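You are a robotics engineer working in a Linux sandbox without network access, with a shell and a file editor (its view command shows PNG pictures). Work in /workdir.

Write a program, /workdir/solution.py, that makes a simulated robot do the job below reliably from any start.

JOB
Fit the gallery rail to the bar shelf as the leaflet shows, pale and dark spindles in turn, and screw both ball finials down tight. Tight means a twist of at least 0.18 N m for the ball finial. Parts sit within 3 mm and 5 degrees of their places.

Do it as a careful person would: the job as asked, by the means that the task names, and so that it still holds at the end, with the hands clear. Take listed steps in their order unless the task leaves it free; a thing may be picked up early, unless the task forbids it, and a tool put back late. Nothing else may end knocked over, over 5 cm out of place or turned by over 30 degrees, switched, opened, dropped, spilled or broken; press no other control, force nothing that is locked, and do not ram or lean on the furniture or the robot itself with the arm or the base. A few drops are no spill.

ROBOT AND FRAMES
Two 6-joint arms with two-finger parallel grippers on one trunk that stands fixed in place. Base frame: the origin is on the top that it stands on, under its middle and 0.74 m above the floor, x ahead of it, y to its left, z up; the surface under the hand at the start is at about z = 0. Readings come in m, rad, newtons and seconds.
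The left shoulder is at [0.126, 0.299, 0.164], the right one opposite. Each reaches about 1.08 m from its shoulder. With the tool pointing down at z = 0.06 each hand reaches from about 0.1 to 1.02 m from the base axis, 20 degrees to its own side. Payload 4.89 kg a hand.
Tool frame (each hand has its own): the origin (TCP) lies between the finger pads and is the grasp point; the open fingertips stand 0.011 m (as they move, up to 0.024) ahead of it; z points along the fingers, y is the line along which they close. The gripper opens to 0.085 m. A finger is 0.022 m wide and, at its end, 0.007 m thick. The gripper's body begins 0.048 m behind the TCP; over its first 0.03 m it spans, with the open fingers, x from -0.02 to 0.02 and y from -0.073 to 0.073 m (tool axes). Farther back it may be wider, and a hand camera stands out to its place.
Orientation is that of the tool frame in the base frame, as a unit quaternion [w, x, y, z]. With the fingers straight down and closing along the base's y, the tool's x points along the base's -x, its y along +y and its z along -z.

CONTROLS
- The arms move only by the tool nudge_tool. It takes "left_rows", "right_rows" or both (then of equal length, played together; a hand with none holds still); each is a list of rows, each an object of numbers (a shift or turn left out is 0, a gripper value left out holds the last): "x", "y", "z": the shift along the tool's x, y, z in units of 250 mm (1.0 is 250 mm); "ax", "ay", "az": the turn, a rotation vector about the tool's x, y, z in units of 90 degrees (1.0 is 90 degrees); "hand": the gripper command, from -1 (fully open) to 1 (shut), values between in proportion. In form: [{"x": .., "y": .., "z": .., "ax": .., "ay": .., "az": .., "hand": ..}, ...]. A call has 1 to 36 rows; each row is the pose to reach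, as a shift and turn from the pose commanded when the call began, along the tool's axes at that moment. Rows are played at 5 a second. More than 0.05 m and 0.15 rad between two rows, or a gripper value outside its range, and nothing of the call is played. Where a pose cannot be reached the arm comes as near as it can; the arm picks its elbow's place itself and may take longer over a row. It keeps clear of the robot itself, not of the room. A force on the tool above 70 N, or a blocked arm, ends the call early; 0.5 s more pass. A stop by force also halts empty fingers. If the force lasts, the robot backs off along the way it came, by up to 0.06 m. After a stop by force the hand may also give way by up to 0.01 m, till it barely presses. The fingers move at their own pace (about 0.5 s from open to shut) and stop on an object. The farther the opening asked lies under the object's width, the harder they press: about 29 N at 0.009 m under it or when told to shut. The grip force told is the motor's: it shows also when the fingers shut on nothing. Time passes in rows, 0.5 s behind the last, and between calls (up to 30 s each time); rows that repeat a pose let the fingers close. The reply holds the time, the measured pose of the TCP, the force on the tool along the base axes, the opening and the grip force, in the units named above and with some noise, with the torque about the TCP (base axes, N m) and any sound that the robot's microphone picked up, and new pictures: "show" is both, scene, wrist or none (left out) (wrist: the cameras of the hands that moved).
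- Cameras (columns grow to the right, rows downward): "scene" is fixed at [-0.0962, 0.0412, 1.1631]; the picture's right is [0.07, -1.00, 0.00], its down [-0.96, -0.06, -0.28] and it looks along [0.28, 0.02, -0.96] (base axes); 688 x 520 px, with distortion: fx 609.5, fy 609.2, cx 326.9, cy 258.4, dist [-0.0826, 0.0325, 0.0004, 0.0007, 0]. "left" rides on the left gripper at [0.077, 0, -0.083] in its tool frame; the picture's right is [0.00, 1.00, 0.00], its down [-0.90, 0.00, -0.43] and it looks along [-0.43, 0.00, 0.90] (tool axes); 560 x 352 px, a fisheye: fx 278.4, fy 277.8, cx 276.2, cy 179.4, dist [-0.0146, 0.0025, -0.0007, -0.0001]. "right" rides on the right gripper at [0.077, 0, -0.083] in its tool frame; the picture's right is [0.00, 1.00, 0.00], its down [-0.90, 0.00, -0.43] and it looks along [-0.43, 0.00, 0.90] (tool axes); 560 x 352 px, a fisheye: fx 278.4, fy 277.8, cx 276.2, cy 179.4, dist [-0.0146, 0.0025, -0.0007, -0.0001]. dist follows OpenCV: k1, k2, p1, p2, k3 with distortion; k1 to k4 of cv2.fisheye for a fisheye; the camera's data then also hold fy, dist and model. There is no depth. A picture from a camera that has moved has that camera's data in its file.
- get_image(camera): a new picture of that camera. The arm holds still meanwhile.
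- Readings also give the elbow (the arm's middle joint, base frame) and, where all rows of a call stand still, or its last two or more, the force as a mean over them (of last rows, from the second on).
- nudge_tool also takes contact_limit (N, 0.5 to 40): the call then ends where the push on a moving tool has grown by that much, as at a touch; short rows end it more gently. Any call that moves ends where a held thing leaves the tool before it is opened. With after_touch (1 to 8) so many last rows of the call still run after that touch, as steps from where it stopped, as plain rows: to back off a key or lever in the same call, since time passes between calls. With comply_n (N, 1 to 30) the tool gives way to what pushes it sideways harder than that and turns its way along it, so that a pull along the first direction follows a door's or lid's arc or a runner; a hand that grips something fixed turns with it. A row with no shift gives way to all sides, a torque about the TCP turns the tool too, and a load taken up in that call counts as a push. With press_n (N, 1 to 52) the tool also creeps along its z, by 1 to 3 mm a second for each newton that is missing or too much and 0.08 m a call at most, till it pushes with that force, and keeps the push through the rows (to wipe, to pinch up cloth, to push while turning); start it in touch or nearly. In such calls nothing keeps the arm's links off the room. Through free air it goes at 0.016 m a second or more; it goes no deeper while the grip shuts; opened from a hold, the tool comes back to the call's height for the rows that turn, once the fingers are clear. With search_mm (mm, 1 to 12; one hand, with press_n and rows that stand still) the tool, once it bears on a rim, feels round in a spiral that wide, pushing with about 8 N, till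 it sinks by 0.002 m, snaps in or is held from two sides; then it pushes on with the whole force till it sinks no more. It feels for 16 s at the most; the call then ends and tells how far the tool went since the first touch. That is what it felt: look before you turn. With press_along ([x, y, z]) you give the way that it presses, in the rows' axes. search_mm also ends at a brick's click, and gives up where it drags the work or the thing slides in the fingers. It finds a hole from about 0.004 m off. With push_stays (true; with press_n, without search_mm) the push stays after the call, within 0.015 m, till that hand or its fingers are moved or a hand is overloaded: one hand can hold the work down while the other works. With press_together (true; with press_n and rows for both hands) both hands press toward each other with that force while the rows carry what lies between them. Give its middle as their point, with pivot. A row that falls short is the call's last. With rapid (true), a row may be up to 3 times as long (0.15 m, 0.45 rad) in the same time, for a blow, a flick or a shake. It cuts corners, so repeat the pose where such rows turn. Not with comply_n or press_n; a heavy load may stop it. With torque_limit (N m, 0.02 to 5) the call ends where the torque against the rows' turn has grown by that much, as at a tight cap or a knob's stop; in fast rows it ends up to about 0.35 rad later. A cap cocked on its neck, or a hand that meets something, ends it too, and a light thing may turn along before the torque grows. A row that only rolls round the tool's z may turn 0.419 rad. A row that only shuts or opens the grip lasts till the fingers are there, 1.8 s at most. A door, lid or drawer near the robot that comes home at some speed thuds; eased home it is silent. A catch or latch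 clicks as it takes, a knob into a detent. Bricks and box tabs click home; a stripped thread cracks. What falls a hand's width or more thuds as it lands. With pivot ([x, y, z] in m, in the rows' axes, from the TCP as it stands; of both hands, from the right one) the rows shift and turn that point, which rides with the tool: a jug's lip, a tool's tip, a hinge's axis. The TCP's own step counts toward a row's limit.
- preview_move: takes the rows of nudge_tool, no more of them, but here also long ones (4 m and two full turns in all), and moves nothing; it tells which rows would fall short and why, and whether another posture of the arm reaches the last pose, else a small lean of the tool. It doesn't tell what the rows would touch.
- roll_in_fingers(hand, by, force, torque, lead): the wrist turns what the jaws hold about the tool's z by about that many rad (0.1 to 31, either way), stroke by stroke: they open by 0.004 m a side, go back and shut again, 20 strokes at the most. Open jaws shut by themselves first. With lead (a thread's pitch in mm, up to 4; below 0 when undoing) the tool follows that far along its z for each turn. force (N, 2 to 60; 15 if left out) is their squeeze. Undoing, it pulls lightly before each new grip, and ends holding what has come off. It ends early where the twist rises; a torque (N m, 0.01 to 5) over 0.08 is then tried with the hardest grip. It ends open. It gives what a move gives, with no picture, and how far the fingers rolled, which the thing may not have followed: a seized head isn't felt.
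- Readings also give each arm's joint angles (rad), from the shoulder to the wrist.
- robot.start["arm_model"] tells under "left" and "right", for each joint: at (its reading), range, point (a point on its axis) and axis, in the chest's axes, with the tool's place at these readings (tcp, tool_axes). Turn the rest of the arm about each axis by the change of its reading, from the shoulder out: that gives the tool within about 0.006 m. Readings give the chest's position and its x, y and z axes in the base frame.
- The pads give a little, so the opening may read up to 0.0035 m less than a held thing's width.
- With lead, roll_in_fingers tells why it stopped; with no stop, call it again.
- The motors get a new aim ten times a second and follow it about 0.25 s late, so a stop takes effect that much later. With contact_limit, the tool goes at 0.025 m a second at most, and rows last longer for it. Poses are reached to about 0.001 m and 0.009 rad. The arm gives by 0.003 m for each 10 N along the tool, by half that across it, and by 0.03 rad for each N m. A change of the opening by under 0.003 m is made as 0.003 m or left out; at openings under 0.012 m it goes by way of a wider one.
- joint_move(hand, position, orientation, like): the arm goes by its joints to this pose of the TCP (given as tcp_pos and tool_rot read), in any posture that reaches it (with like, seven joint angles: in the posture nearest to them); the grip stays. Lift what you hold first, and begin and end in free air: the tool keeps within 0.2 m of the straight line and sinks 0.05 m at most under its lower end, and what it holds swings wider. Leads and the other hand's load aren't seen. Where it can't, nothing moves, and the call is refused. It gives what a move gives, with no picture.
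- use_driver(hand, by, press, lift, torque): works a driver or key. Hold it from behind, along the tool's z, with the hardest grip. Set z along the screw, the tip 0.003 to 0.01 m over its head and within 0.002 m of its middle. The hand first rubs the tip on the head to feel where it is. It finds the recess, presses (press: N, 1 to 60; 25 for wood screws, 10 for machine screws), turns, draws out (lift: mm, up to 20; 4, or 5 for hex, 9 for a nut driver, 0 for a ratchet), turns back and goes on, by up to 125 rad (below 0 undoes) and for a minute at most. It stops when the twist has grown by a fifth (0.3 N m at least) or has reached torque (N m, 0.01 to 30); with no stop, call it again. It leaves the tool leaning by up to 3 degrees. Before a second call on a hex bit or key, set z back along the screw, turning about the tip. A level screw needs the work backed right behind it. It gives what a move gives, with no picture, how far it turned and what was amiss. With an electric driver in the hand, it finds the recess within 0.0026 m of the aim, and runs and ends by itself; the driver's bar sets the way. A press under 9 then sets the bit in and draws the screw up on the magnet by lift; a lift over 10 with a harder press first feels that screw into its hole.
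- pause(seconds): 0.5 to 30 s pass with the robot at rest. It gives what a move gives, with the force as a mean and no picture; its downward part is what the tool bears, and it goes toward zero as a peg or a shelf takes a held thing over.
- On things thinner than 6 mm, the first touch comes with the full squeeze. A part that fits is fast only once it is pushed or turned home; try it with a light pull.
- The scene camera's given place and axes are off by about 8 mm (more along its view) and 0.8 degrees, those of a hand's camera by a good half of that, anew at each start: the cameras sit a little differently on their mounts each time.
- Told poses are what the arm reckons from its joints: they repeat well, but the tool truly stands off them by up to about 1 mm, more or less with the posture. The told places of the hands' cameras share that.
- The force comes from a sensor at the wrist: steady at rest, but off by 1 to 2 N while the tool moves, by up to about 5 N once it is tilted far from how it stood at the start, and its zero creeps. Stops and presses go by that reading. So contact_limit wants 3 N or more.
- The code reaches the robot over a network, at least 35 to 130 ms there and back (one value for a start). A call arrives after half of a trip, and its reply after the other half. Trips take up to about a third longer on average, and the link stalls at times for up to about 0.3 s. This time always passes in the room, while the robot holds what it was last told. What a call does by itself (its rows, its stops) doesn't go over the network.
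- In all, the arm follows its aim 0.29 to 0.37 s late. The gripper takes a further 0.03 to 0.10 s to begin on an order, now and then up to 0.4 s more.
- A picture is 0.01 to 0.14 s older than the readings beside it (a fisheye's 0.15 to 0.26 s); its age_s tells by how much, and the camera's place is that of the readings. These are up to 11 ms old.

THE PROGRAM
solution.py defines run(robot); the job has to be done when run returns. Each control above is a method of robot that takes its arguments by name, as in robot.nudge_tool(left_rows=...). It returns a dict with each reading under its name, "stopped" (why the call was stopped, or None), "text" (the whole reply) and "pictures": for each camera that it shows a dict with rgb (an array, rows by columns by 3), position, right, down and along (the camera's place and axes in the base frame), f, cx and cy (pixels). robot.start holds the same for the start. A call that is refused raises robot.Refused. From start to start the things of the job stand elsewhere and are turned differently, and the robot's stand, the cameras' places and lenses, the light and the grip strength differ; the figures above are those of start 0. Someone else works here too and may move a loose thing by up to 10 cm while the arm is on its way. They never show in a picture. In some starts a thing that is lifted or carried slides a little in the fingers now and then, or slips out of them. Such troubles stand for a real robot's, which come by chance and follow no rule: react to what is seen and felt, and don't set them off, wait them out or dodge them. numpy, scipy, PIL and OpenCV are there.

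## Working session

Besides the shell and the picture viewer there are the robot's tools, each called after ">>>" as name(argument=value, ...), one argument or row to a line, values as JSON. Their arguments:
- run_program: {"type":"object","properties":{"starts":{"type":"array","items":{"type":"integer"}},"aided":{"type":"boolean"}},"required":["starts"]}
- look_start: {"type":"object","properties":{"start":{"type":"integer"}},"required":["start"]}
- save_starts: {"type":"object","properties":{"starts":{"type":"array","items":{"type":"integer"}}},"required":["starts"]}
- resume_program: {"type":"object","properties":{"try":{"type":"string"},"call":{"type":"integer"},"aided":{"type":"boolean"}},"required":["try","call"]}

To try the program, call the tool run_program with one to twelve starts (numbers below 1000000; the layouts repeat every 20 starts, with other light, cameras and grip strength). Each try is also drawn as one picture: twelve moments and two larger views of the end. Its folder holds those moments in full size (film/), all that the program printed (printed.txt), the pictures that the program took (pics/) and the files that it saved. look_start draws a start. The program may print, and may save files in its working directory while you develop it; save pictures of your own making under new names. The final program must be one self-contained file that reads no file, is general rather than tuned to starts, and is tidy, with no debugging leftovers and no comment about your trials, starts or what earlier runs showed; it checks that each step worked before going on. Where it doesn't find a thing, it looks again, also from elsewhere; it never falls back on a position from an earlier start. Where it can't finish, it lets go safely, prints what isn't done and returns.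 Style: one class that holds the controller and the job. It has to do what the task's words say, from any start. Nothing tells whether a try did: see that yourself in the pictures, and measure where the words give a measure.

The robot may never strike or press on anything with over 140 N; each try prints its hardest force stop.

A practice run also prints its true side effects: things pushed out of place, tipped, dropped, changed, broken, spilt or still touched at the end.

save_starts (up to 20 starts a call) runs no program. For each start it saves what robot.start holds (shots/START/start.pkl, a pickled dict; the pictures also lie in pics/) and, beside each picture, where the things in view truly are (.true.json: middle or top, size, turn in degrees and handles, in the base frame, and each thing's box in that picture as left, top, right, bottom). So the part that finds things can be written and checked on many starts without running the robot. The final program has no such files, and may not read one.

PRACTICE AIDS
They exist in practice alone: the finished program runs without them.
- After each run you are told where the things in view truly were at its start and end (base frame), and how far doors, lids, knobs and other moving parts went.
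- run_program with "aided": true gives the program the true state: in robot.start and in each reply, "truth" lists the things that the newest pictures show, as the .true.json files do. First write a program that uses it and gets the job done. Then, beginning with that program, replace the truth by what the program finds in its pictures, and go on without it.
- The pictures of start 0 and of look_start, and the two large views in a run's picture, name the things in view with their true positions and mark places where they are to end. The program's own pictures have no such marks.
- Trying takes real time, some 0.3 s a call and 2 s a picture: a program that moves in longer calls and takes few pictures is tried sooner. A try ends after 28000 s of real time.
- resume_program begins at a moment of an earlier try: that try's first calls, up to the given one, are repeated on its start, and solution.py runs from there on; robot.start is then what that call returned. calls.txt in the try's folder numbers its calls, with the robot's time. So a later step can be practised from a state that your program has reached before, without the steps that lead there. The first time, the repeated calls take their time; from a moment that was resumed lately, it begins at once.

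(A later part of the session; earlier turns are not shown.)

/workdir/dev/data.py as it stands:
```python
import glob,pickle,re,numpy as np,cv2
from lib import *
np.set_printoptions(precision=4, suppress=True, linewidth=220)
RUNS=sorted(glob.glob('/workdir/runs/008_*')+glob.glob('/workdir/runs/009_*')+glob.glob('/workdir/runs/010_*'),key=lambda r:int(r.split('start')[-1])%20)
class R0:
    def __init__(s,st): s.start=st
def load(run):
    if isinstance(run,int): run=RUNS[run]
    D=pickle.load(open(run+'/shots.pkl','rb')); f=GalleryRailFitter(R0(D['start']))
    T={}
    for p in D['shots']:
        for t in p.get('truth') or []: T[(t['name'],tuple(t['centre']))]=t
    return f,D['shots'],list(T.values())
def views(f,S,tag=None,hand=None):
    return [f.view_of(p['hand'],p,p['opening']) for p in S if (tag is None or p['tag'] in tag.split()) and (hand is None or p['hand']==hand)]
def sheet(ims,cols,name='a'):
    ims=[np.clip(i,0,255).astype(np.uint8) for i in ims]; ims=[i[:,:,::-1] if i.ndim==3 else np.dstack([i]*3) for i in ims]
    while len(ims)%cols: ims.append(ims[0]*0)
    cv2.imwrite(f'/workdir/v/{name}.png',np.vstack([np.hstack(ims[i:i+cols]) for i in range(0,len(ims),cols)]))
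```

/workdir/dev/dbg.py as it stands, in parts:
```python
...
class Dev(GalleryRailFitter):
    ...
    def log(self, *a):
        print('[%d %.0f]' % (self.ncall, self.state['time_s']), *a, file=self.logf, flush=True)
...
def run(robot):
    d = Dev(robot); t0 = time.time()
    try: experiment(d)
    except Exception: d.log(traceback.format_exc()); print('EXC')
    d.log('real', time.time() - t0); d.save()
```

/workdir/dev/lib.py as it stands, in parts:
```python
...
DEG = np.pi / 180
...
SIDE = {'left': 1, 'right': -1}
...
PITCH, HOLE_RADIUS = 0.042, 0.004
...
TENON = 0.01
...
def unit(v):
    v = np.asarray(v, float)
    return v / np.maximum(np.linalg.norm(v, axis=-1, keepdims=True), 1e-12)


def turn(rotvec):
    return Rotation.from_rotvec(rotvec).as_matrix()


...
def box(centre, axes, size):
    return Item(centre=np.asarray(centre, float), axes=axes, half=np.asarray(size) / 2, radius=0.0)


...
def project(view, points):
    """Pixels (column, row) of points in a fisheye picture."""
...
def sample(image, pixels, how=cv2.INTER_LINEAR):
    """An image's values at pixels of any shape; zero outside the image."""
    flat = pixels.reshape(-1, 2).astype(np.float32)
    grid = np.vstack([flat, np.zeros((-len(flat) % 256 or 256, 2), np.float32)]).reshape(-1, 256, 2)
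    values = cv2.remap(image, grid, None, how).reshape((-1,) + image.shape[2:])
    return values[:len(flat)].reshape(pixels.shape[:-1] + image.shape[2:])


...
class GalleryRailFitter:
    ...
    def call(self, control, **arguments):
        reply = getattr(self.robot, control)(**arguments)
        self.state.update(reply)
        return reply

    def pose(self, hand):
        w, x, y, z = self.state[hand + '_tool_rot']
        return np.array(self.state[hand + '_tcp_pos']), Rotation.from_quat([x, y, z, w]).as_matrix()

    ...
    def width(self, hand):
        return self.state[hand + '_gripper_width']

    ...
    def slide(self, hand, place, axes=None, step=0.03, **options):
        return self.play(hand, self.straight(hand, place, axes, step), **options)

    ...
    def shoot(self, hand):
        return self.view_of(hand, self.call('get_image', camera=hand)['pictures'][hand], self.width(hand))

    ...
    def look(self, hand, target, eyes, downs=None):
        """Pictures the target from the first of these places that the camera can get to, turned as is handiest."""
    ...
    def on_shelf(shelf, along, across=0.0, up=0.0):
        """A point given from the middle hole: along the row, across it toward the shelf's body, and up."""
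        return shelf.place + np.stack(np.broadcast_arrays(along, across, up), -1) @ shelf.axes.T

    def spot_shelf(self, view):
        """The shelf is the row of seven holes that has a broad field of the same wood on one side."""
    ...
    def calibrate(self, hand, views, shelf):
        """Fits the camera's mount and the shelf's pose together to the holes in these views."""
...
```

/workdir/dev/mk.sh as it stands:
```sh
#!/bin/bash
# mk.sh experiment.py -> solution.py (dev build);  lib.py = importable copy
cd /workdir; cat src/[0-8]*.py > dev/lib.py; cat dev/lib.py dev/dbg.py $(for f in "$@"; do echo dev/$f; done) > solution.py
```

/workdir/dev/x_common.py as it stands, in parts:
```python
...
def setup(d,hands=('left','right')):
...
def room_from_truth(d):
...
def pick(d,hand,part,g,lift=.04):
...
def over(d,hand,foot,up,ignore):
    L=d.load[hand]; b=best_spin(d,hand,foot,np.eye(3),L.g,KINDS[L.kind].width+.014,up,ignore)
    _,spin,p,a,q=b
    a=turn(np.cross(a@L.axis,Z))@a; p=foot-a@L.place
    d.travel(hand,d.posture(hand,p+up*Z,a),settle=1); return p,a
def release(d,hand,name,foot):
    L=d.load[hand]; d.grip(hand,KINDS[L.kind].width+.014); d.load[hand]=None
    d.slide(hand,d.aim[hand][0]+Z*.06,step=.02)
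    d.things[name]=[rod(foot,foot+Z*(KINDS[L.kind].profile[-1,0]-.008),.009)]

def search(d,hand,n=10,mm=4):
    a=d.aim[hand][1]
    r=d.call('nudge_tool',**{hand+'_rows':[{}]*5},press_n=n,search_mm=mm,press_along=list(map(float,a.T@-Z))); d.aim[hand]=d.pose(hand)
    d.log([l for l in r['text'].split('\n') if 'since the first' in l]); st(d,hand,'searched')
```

```bash
cd /workdir; grep -v -e STOPPED -e gripped -e lifted -e ' pos ' runs/017_start9/log.txt | sed -n '/railover/,$p' | cut -c1-400
```

```text
[152 384] CHECKPOINT railover 152
[152 384] --- off (1, 0) 0
[154 388] left [ 1.0489  0.4042 16.6024] [-0.1664 -0.0008  0.2488]
[155 388] [([0.15, 0.091, 0.114], -88.0, 4, [0.093, 0.135])]
[156 392] ['the right tool went since the first touch: [-0.001, -0.0008, -0.0057]']
[156 392] left [-0.0511 -0.2958 10.8024] [ 1.2108 -0.0629 -0.4024]
[157 392] [([0.149, 0.091, 0.108], -89.0, 2, [0.094, 0.123])]
[158 396] ['the right tool went since the first touch: [0.0006, -0.0006, -0.0072]']
[158 396] left [ 0.7489 -0.8958  3.6024] [ 2.7515 -0.1235 -0.0816]
[159 396] [([0.149, 0.091, 0.101], -89.0, 0, [0.094, 0.108])]
[159 396] --- off (0, 0) 0.5
[162 401] left [ 0.1489  0.1042 17.3024] [ 0.4843 -0.1543  0.4093]
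[163 401] [([0.149, 0.091, 0.115], -88.0, 0, [0.108, 0.122])]
[164 406] ['the right tool went since the first touch: [-0.0001, -0.0001, -0.0141]']
[164 406] left [-0.0511  0.0042  3.1024] [ 0.4858 -0.3161  0.0851]
[165 406] [([0.149, 0.091, 0.101], -88.0, 0, [0.094, 0.108])]
[166 424] ['the right tool went since the first touch: [0.0, -0.0008, -0.0002]']
[166 424] left [-0.0511 -0.8958  3.2024] [ 0.6449 -0.3129 -1.3738]
[167 424] [([0.149, 0.09, 0.101], -89.0, 0, [0.094, 0.108])]
[167 424] --- off (1, 1) -0.5
[170 428] left [ 1.9489 -0.0958 25.4024] [-0.0909  0.0829 -1.8582]
[171 428] [([0.151, 0.09, 0.124], -90.0, 2, [0.11, 0.137])]
[172 433] ['the right tool went since the first touch: [0.0008, -0.0011, -0.0068]']
[172 433] left [ 2.3489 -0.8958 15.9024] [-0.5811  0.4004 -1.6949]
[173 433] [([0.151, 0.089, 0.114], -90.0, 4, [0.093, 0.135])]
[174 439] ['the right tool went since the first touch: [-0.0022, 0.0001, -0.0058]']
[174 439] left [ 0.1489 -1.0958 10.0024] [-0.7381  0.0738 -1.3706]
[175 439] [([0.149, 0.089, 0.108], -89.0, 2, [0.094, 0.123])]
[175 439] --- off (2, 0) 0
[178 444] left [ 1.8489  0.1042 22.7024] [-0.0862 -0.0802 -0.6434]
[179 444] [([0.15, 0.09, 0.121], -89.0, 2, [0.107, 0.134])]
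[180 449] ['the right tool went since the first touch: [0.0, -0.0038, -0.0007]']
[180 449] left [ 1.7489 -3.7958 21.6024] [ 0.7236 -0.0691 -0.8876]
[181 449] [([0.151, 0.087, 0.12], -89.0, 2, [0.106, 0.134])]
[182 455] ['the right tool went since the first touch: [0.0012, -0.0027, -0.0024]']
[182 455] left [ 3.2489 -6.9958 15.4024] [ 1.5322 -0.0576 -1.6996]
[183 455] [([0.152, 0.084, 0.114], -90.0, 4, [0.093, 0.135])]
[183 455] --- off (1, 0) 0
[186 460] left [ 0.0489 -0.2958 16.7024] [-0.5776  0.3991 -0.0742]
[187 460] [([0.149, 0.09, 0.115], -88.0, 1, [0.108, 0.122])]
[188 466] left [ 0.4489 -0.2958 16.6024] [-0.3291 -0.0027 -0.075 ]
[189 466] [([0.149, 0.09, 0.115], -89.0, 0, [0.108, 0.122])]
[190 471] left [ 0.5489 -0.1958 16.5024] [-0.247  -0.0827 -0.0752]
[191 471] [([0.149, 0.09, 0.115], -89.0, 0, [0.108, 0.122])]
[191 471] --- off (0, 0) 0.5
[194 475] left [ 0.9489  0.6042 27.6024] [-0.0839 -0.0809  0.4106]
[195 475] [([0.15, 0.091, 0.126], -88.0, 0, [0.119, 0.133])]
[196 481] left [ 0.7489  0.8042 27.5024] [0.2365 0.2473 0.7342]
[197 481] [([0.149, 0.091, 0.126], -88.0, 1, [0.119, 0.133])]
[198 487] left [ 0.7489  0.8042 27.5024] [ 0.4025 -0.0745  0.5716]
[199 487] [([0.149, 0.091, 0.126], -88.0, 0, [0.119, 0.133])]
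[199 487] --- off (1, 1) -0.5
[202 490] left [ 0.8489  1.6042 27.4024] [ 0.2363  0.0861 -0.4002]
[203 490] [([0.149, 0.092, 0.126], -89.0, 0, [0.119, 0.133])]
[204 496] left [ 1.0489  1.4042 27.3024] [-0.01    0.3259 -0.3995]
[205 496] [([0.15, 0.092, 0.126], -89.0, 1, [0.119, 0.133])]
[206 502] left [ 1.4489  1.3042 27.2024] [-0.01    0.3259 -0.3995]
[207 502] [([0.15, 0.092, 0.126], -89.0, 1, [0.119, 0.133])]
[207 502] --- off (0, 0) 0
[210 507] left [ 0.3489 -0.3958  9.5024] [-0.2448 -0.2447 -0.0753]
[211 507] [([0.149, 0.09, 0.108], -89.0, 2, [0.094, 0.123])]
[212 512] left [ 0.3489 -0.6958  6.1024] [ 0.4012 -0.074  -0.0766]
[213 512] [([0.149, 0.09, 0.105], -89.0, 1, [0.094, 0.116])]
[214 518] left [ 0.2489 -0.5958  2.2024] [ 0.4055 -0.3981 -0.0768]
[215 518] [([0.149, 0.09, 0.101], -89.0, 0, [0.094, 0.108])]
[218 521] [([0.149, 0.09, 0.101], -89.0, 0, [0.094, 0.108])]
[218 521] CHECKPOINT rail 218
[225 541] [([0.153, -0.077, 0.156], -40.0, 0)] 1.112
[226 543] left [-0.6983  0.8798 10.4434] [ 0.1139  0.0968 -0.2295]
[227 543] [([0.152, -0.077, 0.136], -40.0, 0)] 1.114
[228 552] ['the left tool went since the first touch: [-0.0005, -0.0012, -0.0051]']
[228 552] left [-1.2983 -0.2202  5.1434] [ 0.5722  0.0968 -0.231 ]
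[229 552] [([0.152, -0.078, 0.131], -40.0, 0)] 1.115
[230 572] ['fingers rolled: 6.283', 'strokes: 3']
[230 572] left [-0.9983 -0.3202  3.9434] [  -0.9261    1.0762 -179.6485]
[231 572] [([0.152, -0.078, 0.13], -39.0, 0)] -2.016
[232 600] ['fingers rolled: 6.283', 'strokes: 3']
[232 600] left [-1.0983 -0.2202  2.7434] [  -0.9249    1.6119 -179.4142]
[233 600] [([0.151, -0.078, 0.129], -38.0, 0)] -2.007
[234 628] ['fingers rolled: 6.283', 'strokes: 3']
[234 628] left [-1.7983 -0.1202  1.9434] [  -0.9219    1.6039 -178.8414]
[235 628] [([0.151, -0.078, 0.128], -37.0, 0)] -1.997
[235 628] real 795.0511906147003
```

```bash
cd /workdir
cd dev; cat >> data.py <<'E'
def cal(n):
    f,S,T=load(n); f.sh={}
    for hand in SIDE:
        f.sh[hand]=f.spot_shelf(views(f,S,'over',hand)[0]); f.calibrate(hand,views(f,S,'over cal',hand),f.sh[hand])
    f.shelf=f.sh['left']
    return f,S,T
def crop(v,c,r=.035,n=140):
    px=project(v,c); h=v.focus[0]*r/np.linalg.norm(c-v.eye)
    g=np.stack(np.meshgrid(np.linspace(-h,h,n),np.linspace(-h,h,n)),-1)+px
    return sample(v.rgb,g,cv2.INTER_CUBIC)
E
cat > t.py <<'E'
from data import *
ims=[]
for n in (1,3,13,17,5,6,15,18,12,11):
    f,S,T=cal(n); V=views(f,S,'parts')
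    ts=[t for t in T if t['name'] in('ball finial','end post')]
    for t in ts:
        for v in V: ims.append(crop(v,np.array(t['centre']),.04,130)*1.2)
sheet(ims,12)
E
python t.py
```

```text
(no output)
```

View /workdir/v/a.png

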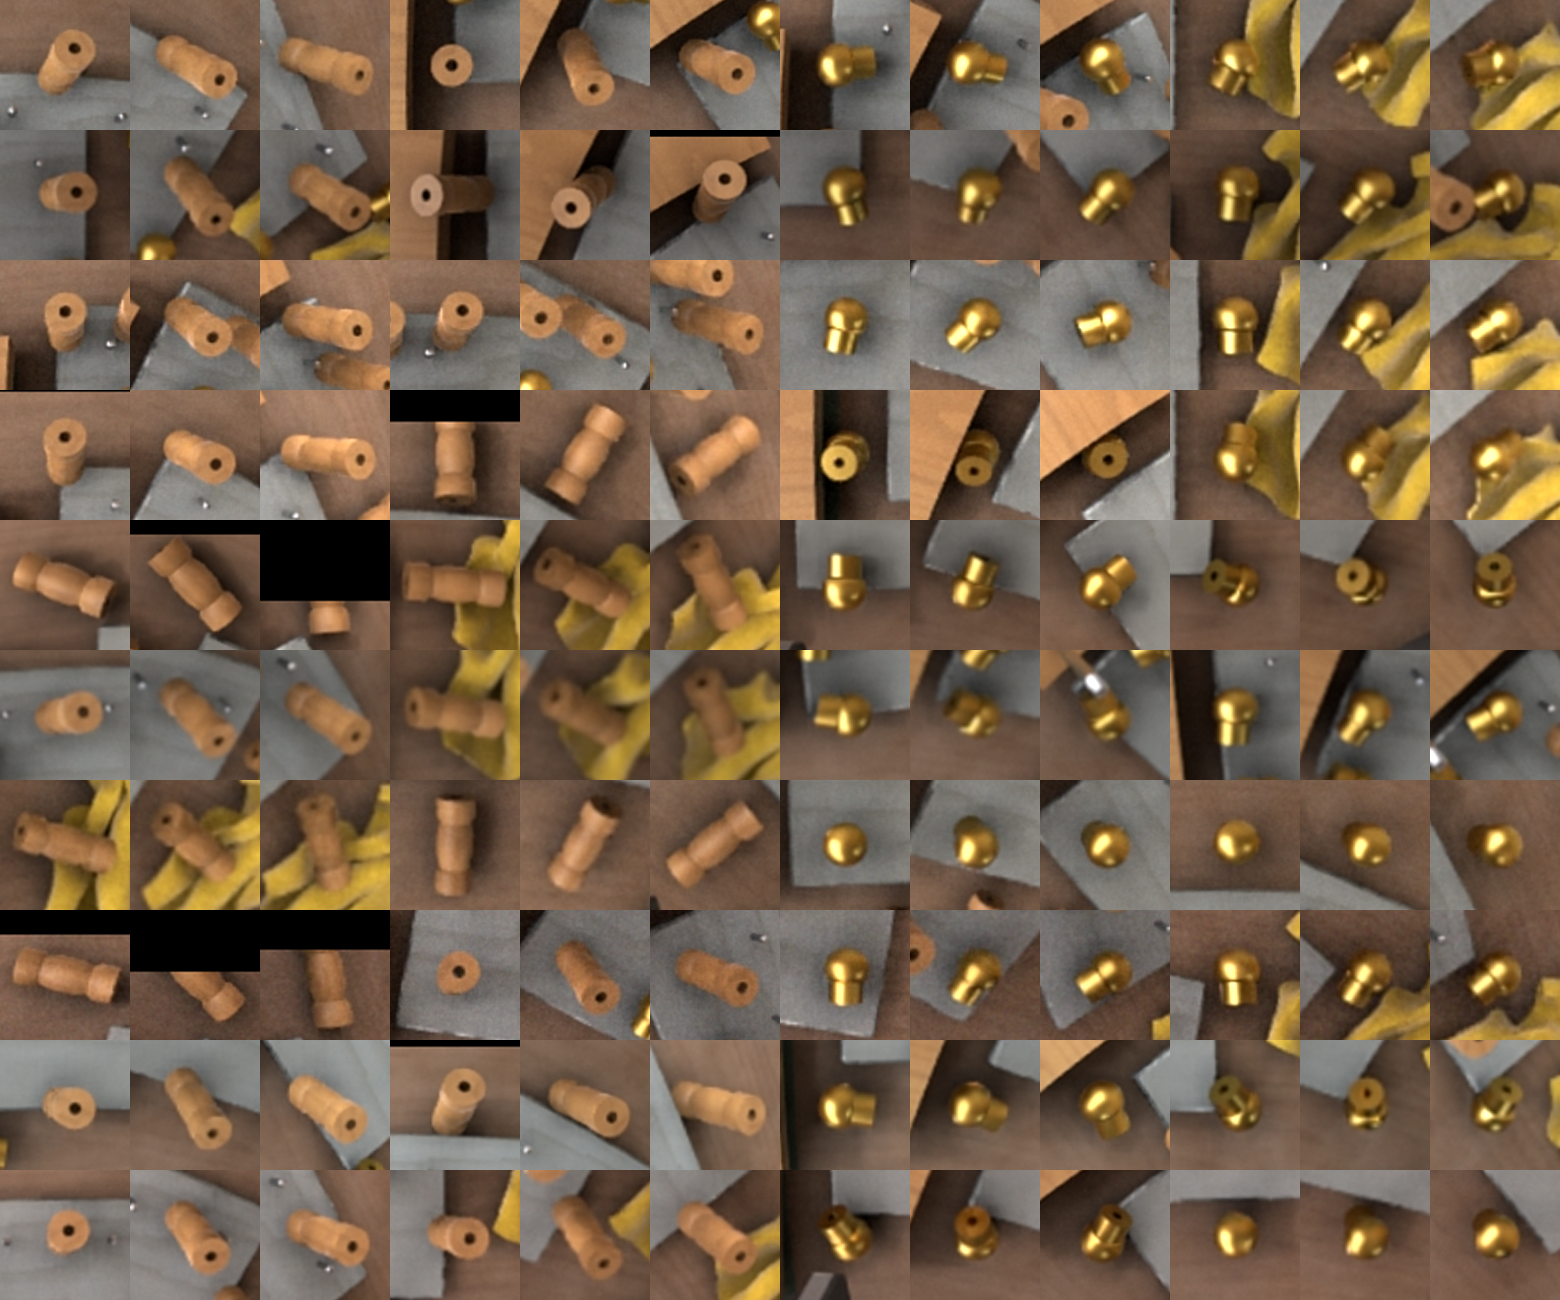

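```bash
cd /workdir/dev; cat > t.py <<'E'
from data import *
import pickle
P={}
def tone(rgb,wood):
    l=np.log(rgb+6)-np.log(wood+6); return np.stack([l[...,0]-l[...,1],l[...,1]-l[...,2],l[...,1]],-1)
rng=np.random.default_rng(0)
for n in range(20):
    f,S,T=cal(n)
    if n<20: print(n,np.round(f.sh['left'].wood),np.round(f.sh['right'].wood),end='; ')
    for v in views(f,S,'parts spin rail'):
        wood=f.sh[v.hand].wood; im=cv2.GaussianBlur(v.rgb,(0,0),.7)
        def add(name,pts):
            px=project(v,pts); ok=sample(v.free,px)>.99
            P.setdefault(name,[]).append(tone(sample(im,px)[ok],wood))
        for t in T:
            c=np.array(t['centre']); nm=t['name']
            ball=unit(rng.normal(size=(40,3)))*rng.random((40,1))**.4
            if v.hand=='left':
                if nm=='ball finial': add(nm,c+ball*.009)
                if nm=='end post': add(nm,c+ball*.009)
                if nm=='yellow duster': add(nm,c+ball*[.03,.02,.005])
                if nm=='peg board': add('grey',c*[1,1,0]+[0,0,.009]+ball*[.05,.05,0])
            else:
                if 'spindle' in nm and nm!='spindle block': add(nm,c+ball*[.003,.003,.025])
                if nm=='hand rail': add(nm,c+(ball*[.15,.005,.005])@turn(t['yaw']*DEG*Z).T)
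        add('table',np.array([.36,.08,0])+ball*[.02,.1,0]); add('table',np.array([.1,-.3,0])+ball*[.02,.03,0]) if v.hand=='left' else 0
        add('mat',np.array([.06,.12,0])+ball*[.02,.05,0])
print()
im=np.full((900,900,3),255,np.uint8)
cols={'ball finial':(255,140,0),'end post':(255,0,0),'yellow duster':(200,200,0),'grey':(120,120,120),'pale spindle':(0,200,200),'dark spindle':(0,0,0),'hand rail':(255,0,255),'table':(0,0,255),'mat':(0,160,0)}
im2=im.copy()
for k,v in P.items():
    v=np.vstack(v); print('%-14s'%k,*[np.round(np.percentile(v[:,i],[5,25,50,75,95]),2) for i in range(3)])
    for a,b,c in v[rng.permutation(len(v))[:1500]]:
        cv2.circle(im,(int(550+a*700),int(500-b*380)),1,cols[k],-1); cv2.circle(im2,(int(650+c*280),int(500-b*380)),1,cols[k],-1)
sheet([im,im2],2)
E
python t.py
```

```text
0 [159. 120.  79.] [173. 130.  88.]; 1 [186. 140.  94.] [198. 149. 100.]; 2 [186. 142.  97.] [180. 121.  76.]; 3 [155. 117.  81.] [149. 114.  77.]; 4 [177. 129.  85.] [182. 135.  91.]; 5 [172. 127.  85.] [177. 133.  92.]; 6 [163. 123.  81.] [164. 122.  79.]; 7 [178. 133.  89.] [177. 138.  93.]; 8 [220. 168. 111.] [188. 145.  98.]; 9 [166. 125.  86.] [188. 146. 101.]; 10 [163. 121.  80.] [194. 144.  99.]; 11 [176. 131.  90.] [160. 121.  82.]; 12 [180. 140.  95.] [194. 146.  99.]; 13 [191. 142.  94.] [164. 123.  82.]; 14 [170. 128.  88.] [186. 144. 100.]; 15 [180. 134.  88.] [179. 129.  84.]; 16 [187. 133.  87.] [192. 147.  97.]; 17 [201. 151. 100.] [175. 132.  89.]; 18 [167. 120.  80.] [195. 146.  99.]; 19 [174. 137.  94.] [169. 125.  81.]; 
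end post       [0.02 0.04 0.06 0.07 0.1 ] [-0.04  0.02  0.05  0.07  0.1 ] [-0.71 -0.37 -0.24 -0.15 -0.05]
ball finial    [-0.19 -0.08  0.    0.04  0.08] [0.13 0.28 0.43 0.5  0.62] [-0.76 -0.52 -0.32  0.11  0.5 ]
grey           [-0.28 -0.27 -0.26 -0.25  0.04] [-0.37 -0.36 -0.34 -0.33  0.03] [-0.53 -0.31 -0.21 -0.14 -0.06]
yellow duster  [-0.09 -0.08 -0.07 -0.06 -0.04] [0.34 0.44 0.49 0.55 0.62] [-0.34 -0.09  0.02  0.08  0.15]
table          [-0.05 -0.03 -0.02 -0.01  0.01] [-0.21 -0.19 -0.17 -0.16 -0.14] [-0.65 -0.55 -0.48 -0.39 -0.2 ]
mat            [-0.49 -0.47 -0.46 -0.44  0.03] [-0.27 -0.25 -0.24 -0.22  0.02] [-0.79 -0.56 -0.36 -0.27 -0.14]
pale spindle   [-0.17 -0.14 -0.13 -0.12 -0.1 ] [-0.25 -0.2  -0.18 -0.16 -0.14] [-0.81 -0.63 -0.49 -0.33 -0.03]
dark spindle   [-0.09 -0.01  0.04  0.08  0.13] [-0.31 -0.22 -0.17 -0.13 -0.08] [-1.73 -1.6  -1.49 -1.31 -0.87]
hand rail      [-0.03 -0.    0.02  0.04  0.12] [-0.14 -0.09 -0.05 -0.01  0.07] [-1.4  -0.27 -0.16 -0.05  0.06]
```

View /workdir/v/a.png

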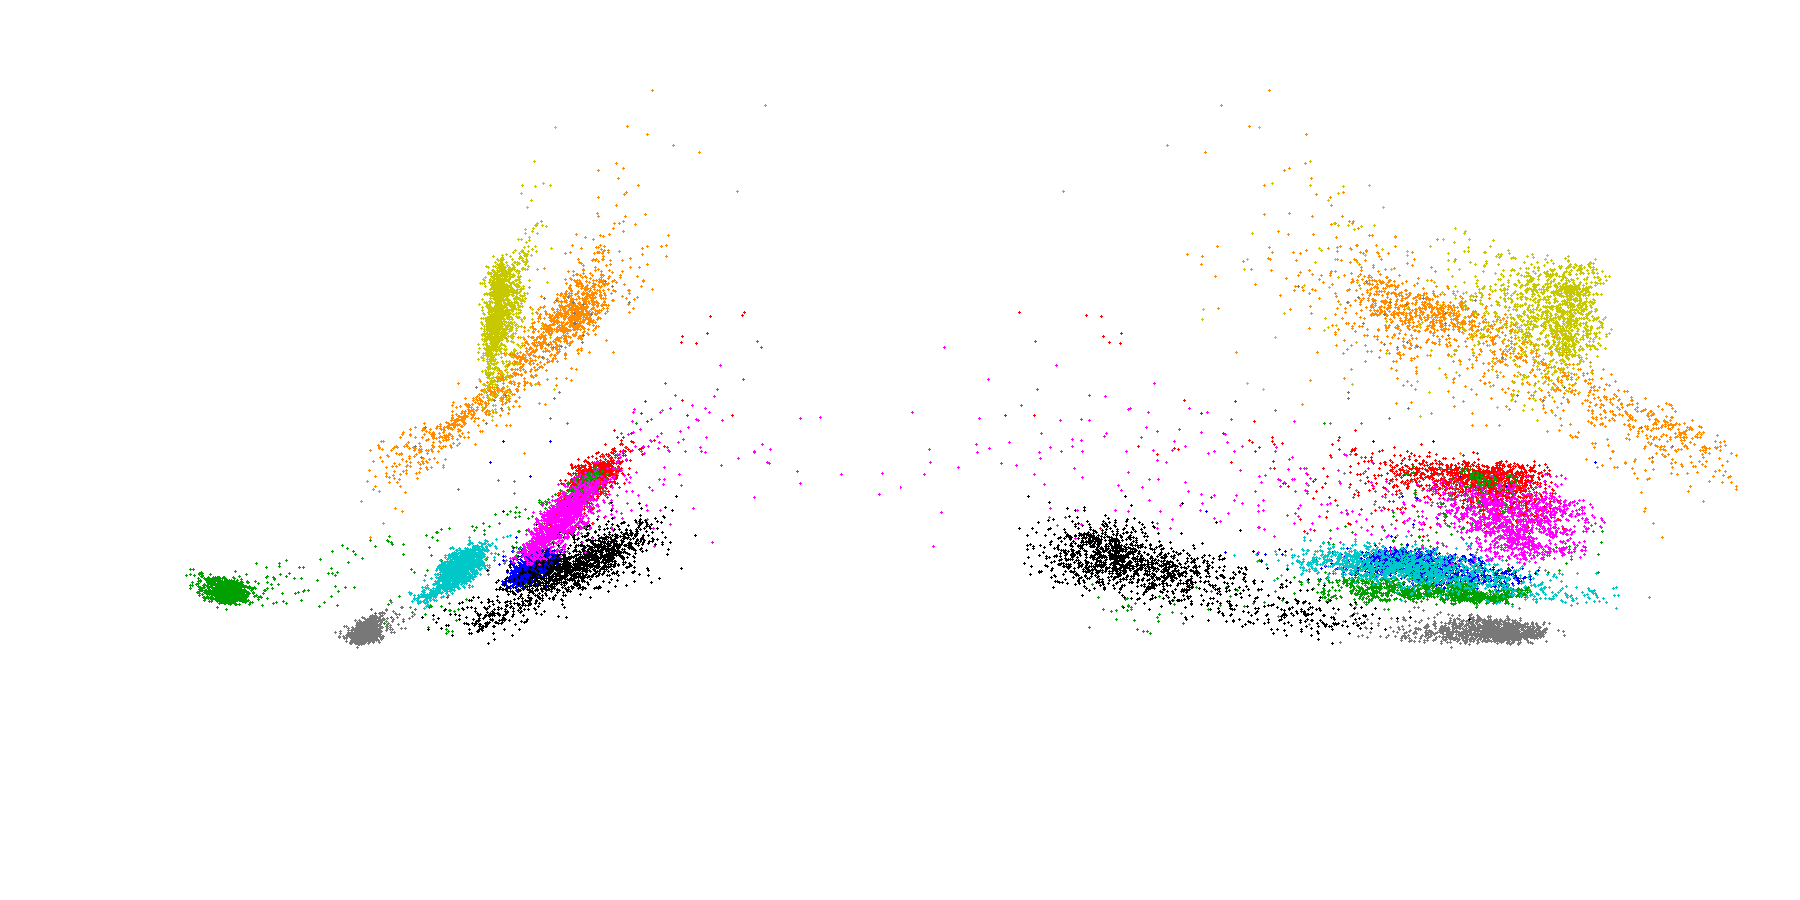

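```bash
cd /workdir; cat > dev/e13.py <<'E'
def experiment(d):
    setup(d,('right',)); d.parts=parts=room_from_truth(d); hand='right'; sh=d.sh[hand]
    ax=turn(21*DEG*Y); lf=[t for t in d.T.values() if 'leaflet' in t['name']][0]
    d.things['leaflet']=[box(np.array([lf['centre'][0]-.1,lf['centre'][1],0])+ax@[.08,0,.143],ax,[.16,.44,.286])]
    known=list(d.T.values())
    def changes(w):
        d.tag=w; d.shoot(hand); out=[]
        for t in d.state['truth']:
            same=[k for k in known if k['name']==t['name']]
            if same and min(np.linalg.norm(np.subtract(k['centre'],t['centre'])) for k in same)>.004 and not ('spindle' in t['name'] and t['centre'][2]>.06 and 'block' not in t['name']):
                d.log('MOVED',w,t['name'],t['centre'],t.get('yaw'),t.get('tilt'),'was',[k['centre'] for k in same][:1]); known.append(t)
    def inhand(w):
        changes(w); p,a=d.pose(hand); L=d.load[hand]; e=p+a@(L.place+.0415*L.axis)
        t=min([t for t in d.state['truth'] if t['name'].endswith('spindle')],key=lambda t:np.linalg.norm(t['centre']-e),default=None)
        if t is None: d.log('no truth'); return
        off=np.array(t['centre'])-e
        if np.linalg.norm(off)>.002 or t['tilt']>2: d.log('SLID',w,'world',off*1000,'tool',a.T@off*1000,'tilt',t['tilt'],'w',d.width(hand),'lean',L.g.lean/DEG)
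        if np.linalg.norm(off)<.04: L.place=L.place+a.T@off*(np.linalg.norm(off)>.002)
    pale=sorted([p for p in parts if 'pale' in p.name],key=lambda p:p.place[1]); dark=sorted([p for p in parts if 'dark' in p.name],key=lambda p:p.place[1])
    for part,k in zip(pale+dark,(-3,-1,1,3,-2,0,2)):
        try:
            for lean in ((0,) if part.place[1]<.42 else ())+(25,-25,15,0):
                if pick(d,hand,part,Item(lean=lean*DEG,height=.06,pad=np.array([0,0,.008]))): break
            if d.width(hand)<.005: changes('empty'); d.log('EMPTY'); d.load[hand]=None; continue
            inhand('lifted')
            foot=d.on_shelf(sh,k*PITCH,0,-TENON)
            p,a=over(d,hand,foot,.04,['shelf']); inhand('over'); p=foot-a@d.load[hand].place
            d.slide(hand,p-Z*.002,step=.004,contact_limit=5); left=d.pose(hand)[0]-p; d.log('left',left*1000)
            if .005<left[2]<.013: search(d,hand,8); d.log('left',(d.pose(hand)[0]-p)*1000)
            release(d,hand,'s%d'%k,foot)
        except Unfinished as e:
            d.log('UNF',e,d.width(hand)); d.load[hand]=None; d.call('pause',seconds=1.5); changes('lost')
            d.tag='lost'; d.look(hand,np.array([.2,.2,0]),[np.array([.25,.2,.35])]); changes('lost')
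E
dev/mk.sh x_common.py e13.py
```

```text
(no output)
```

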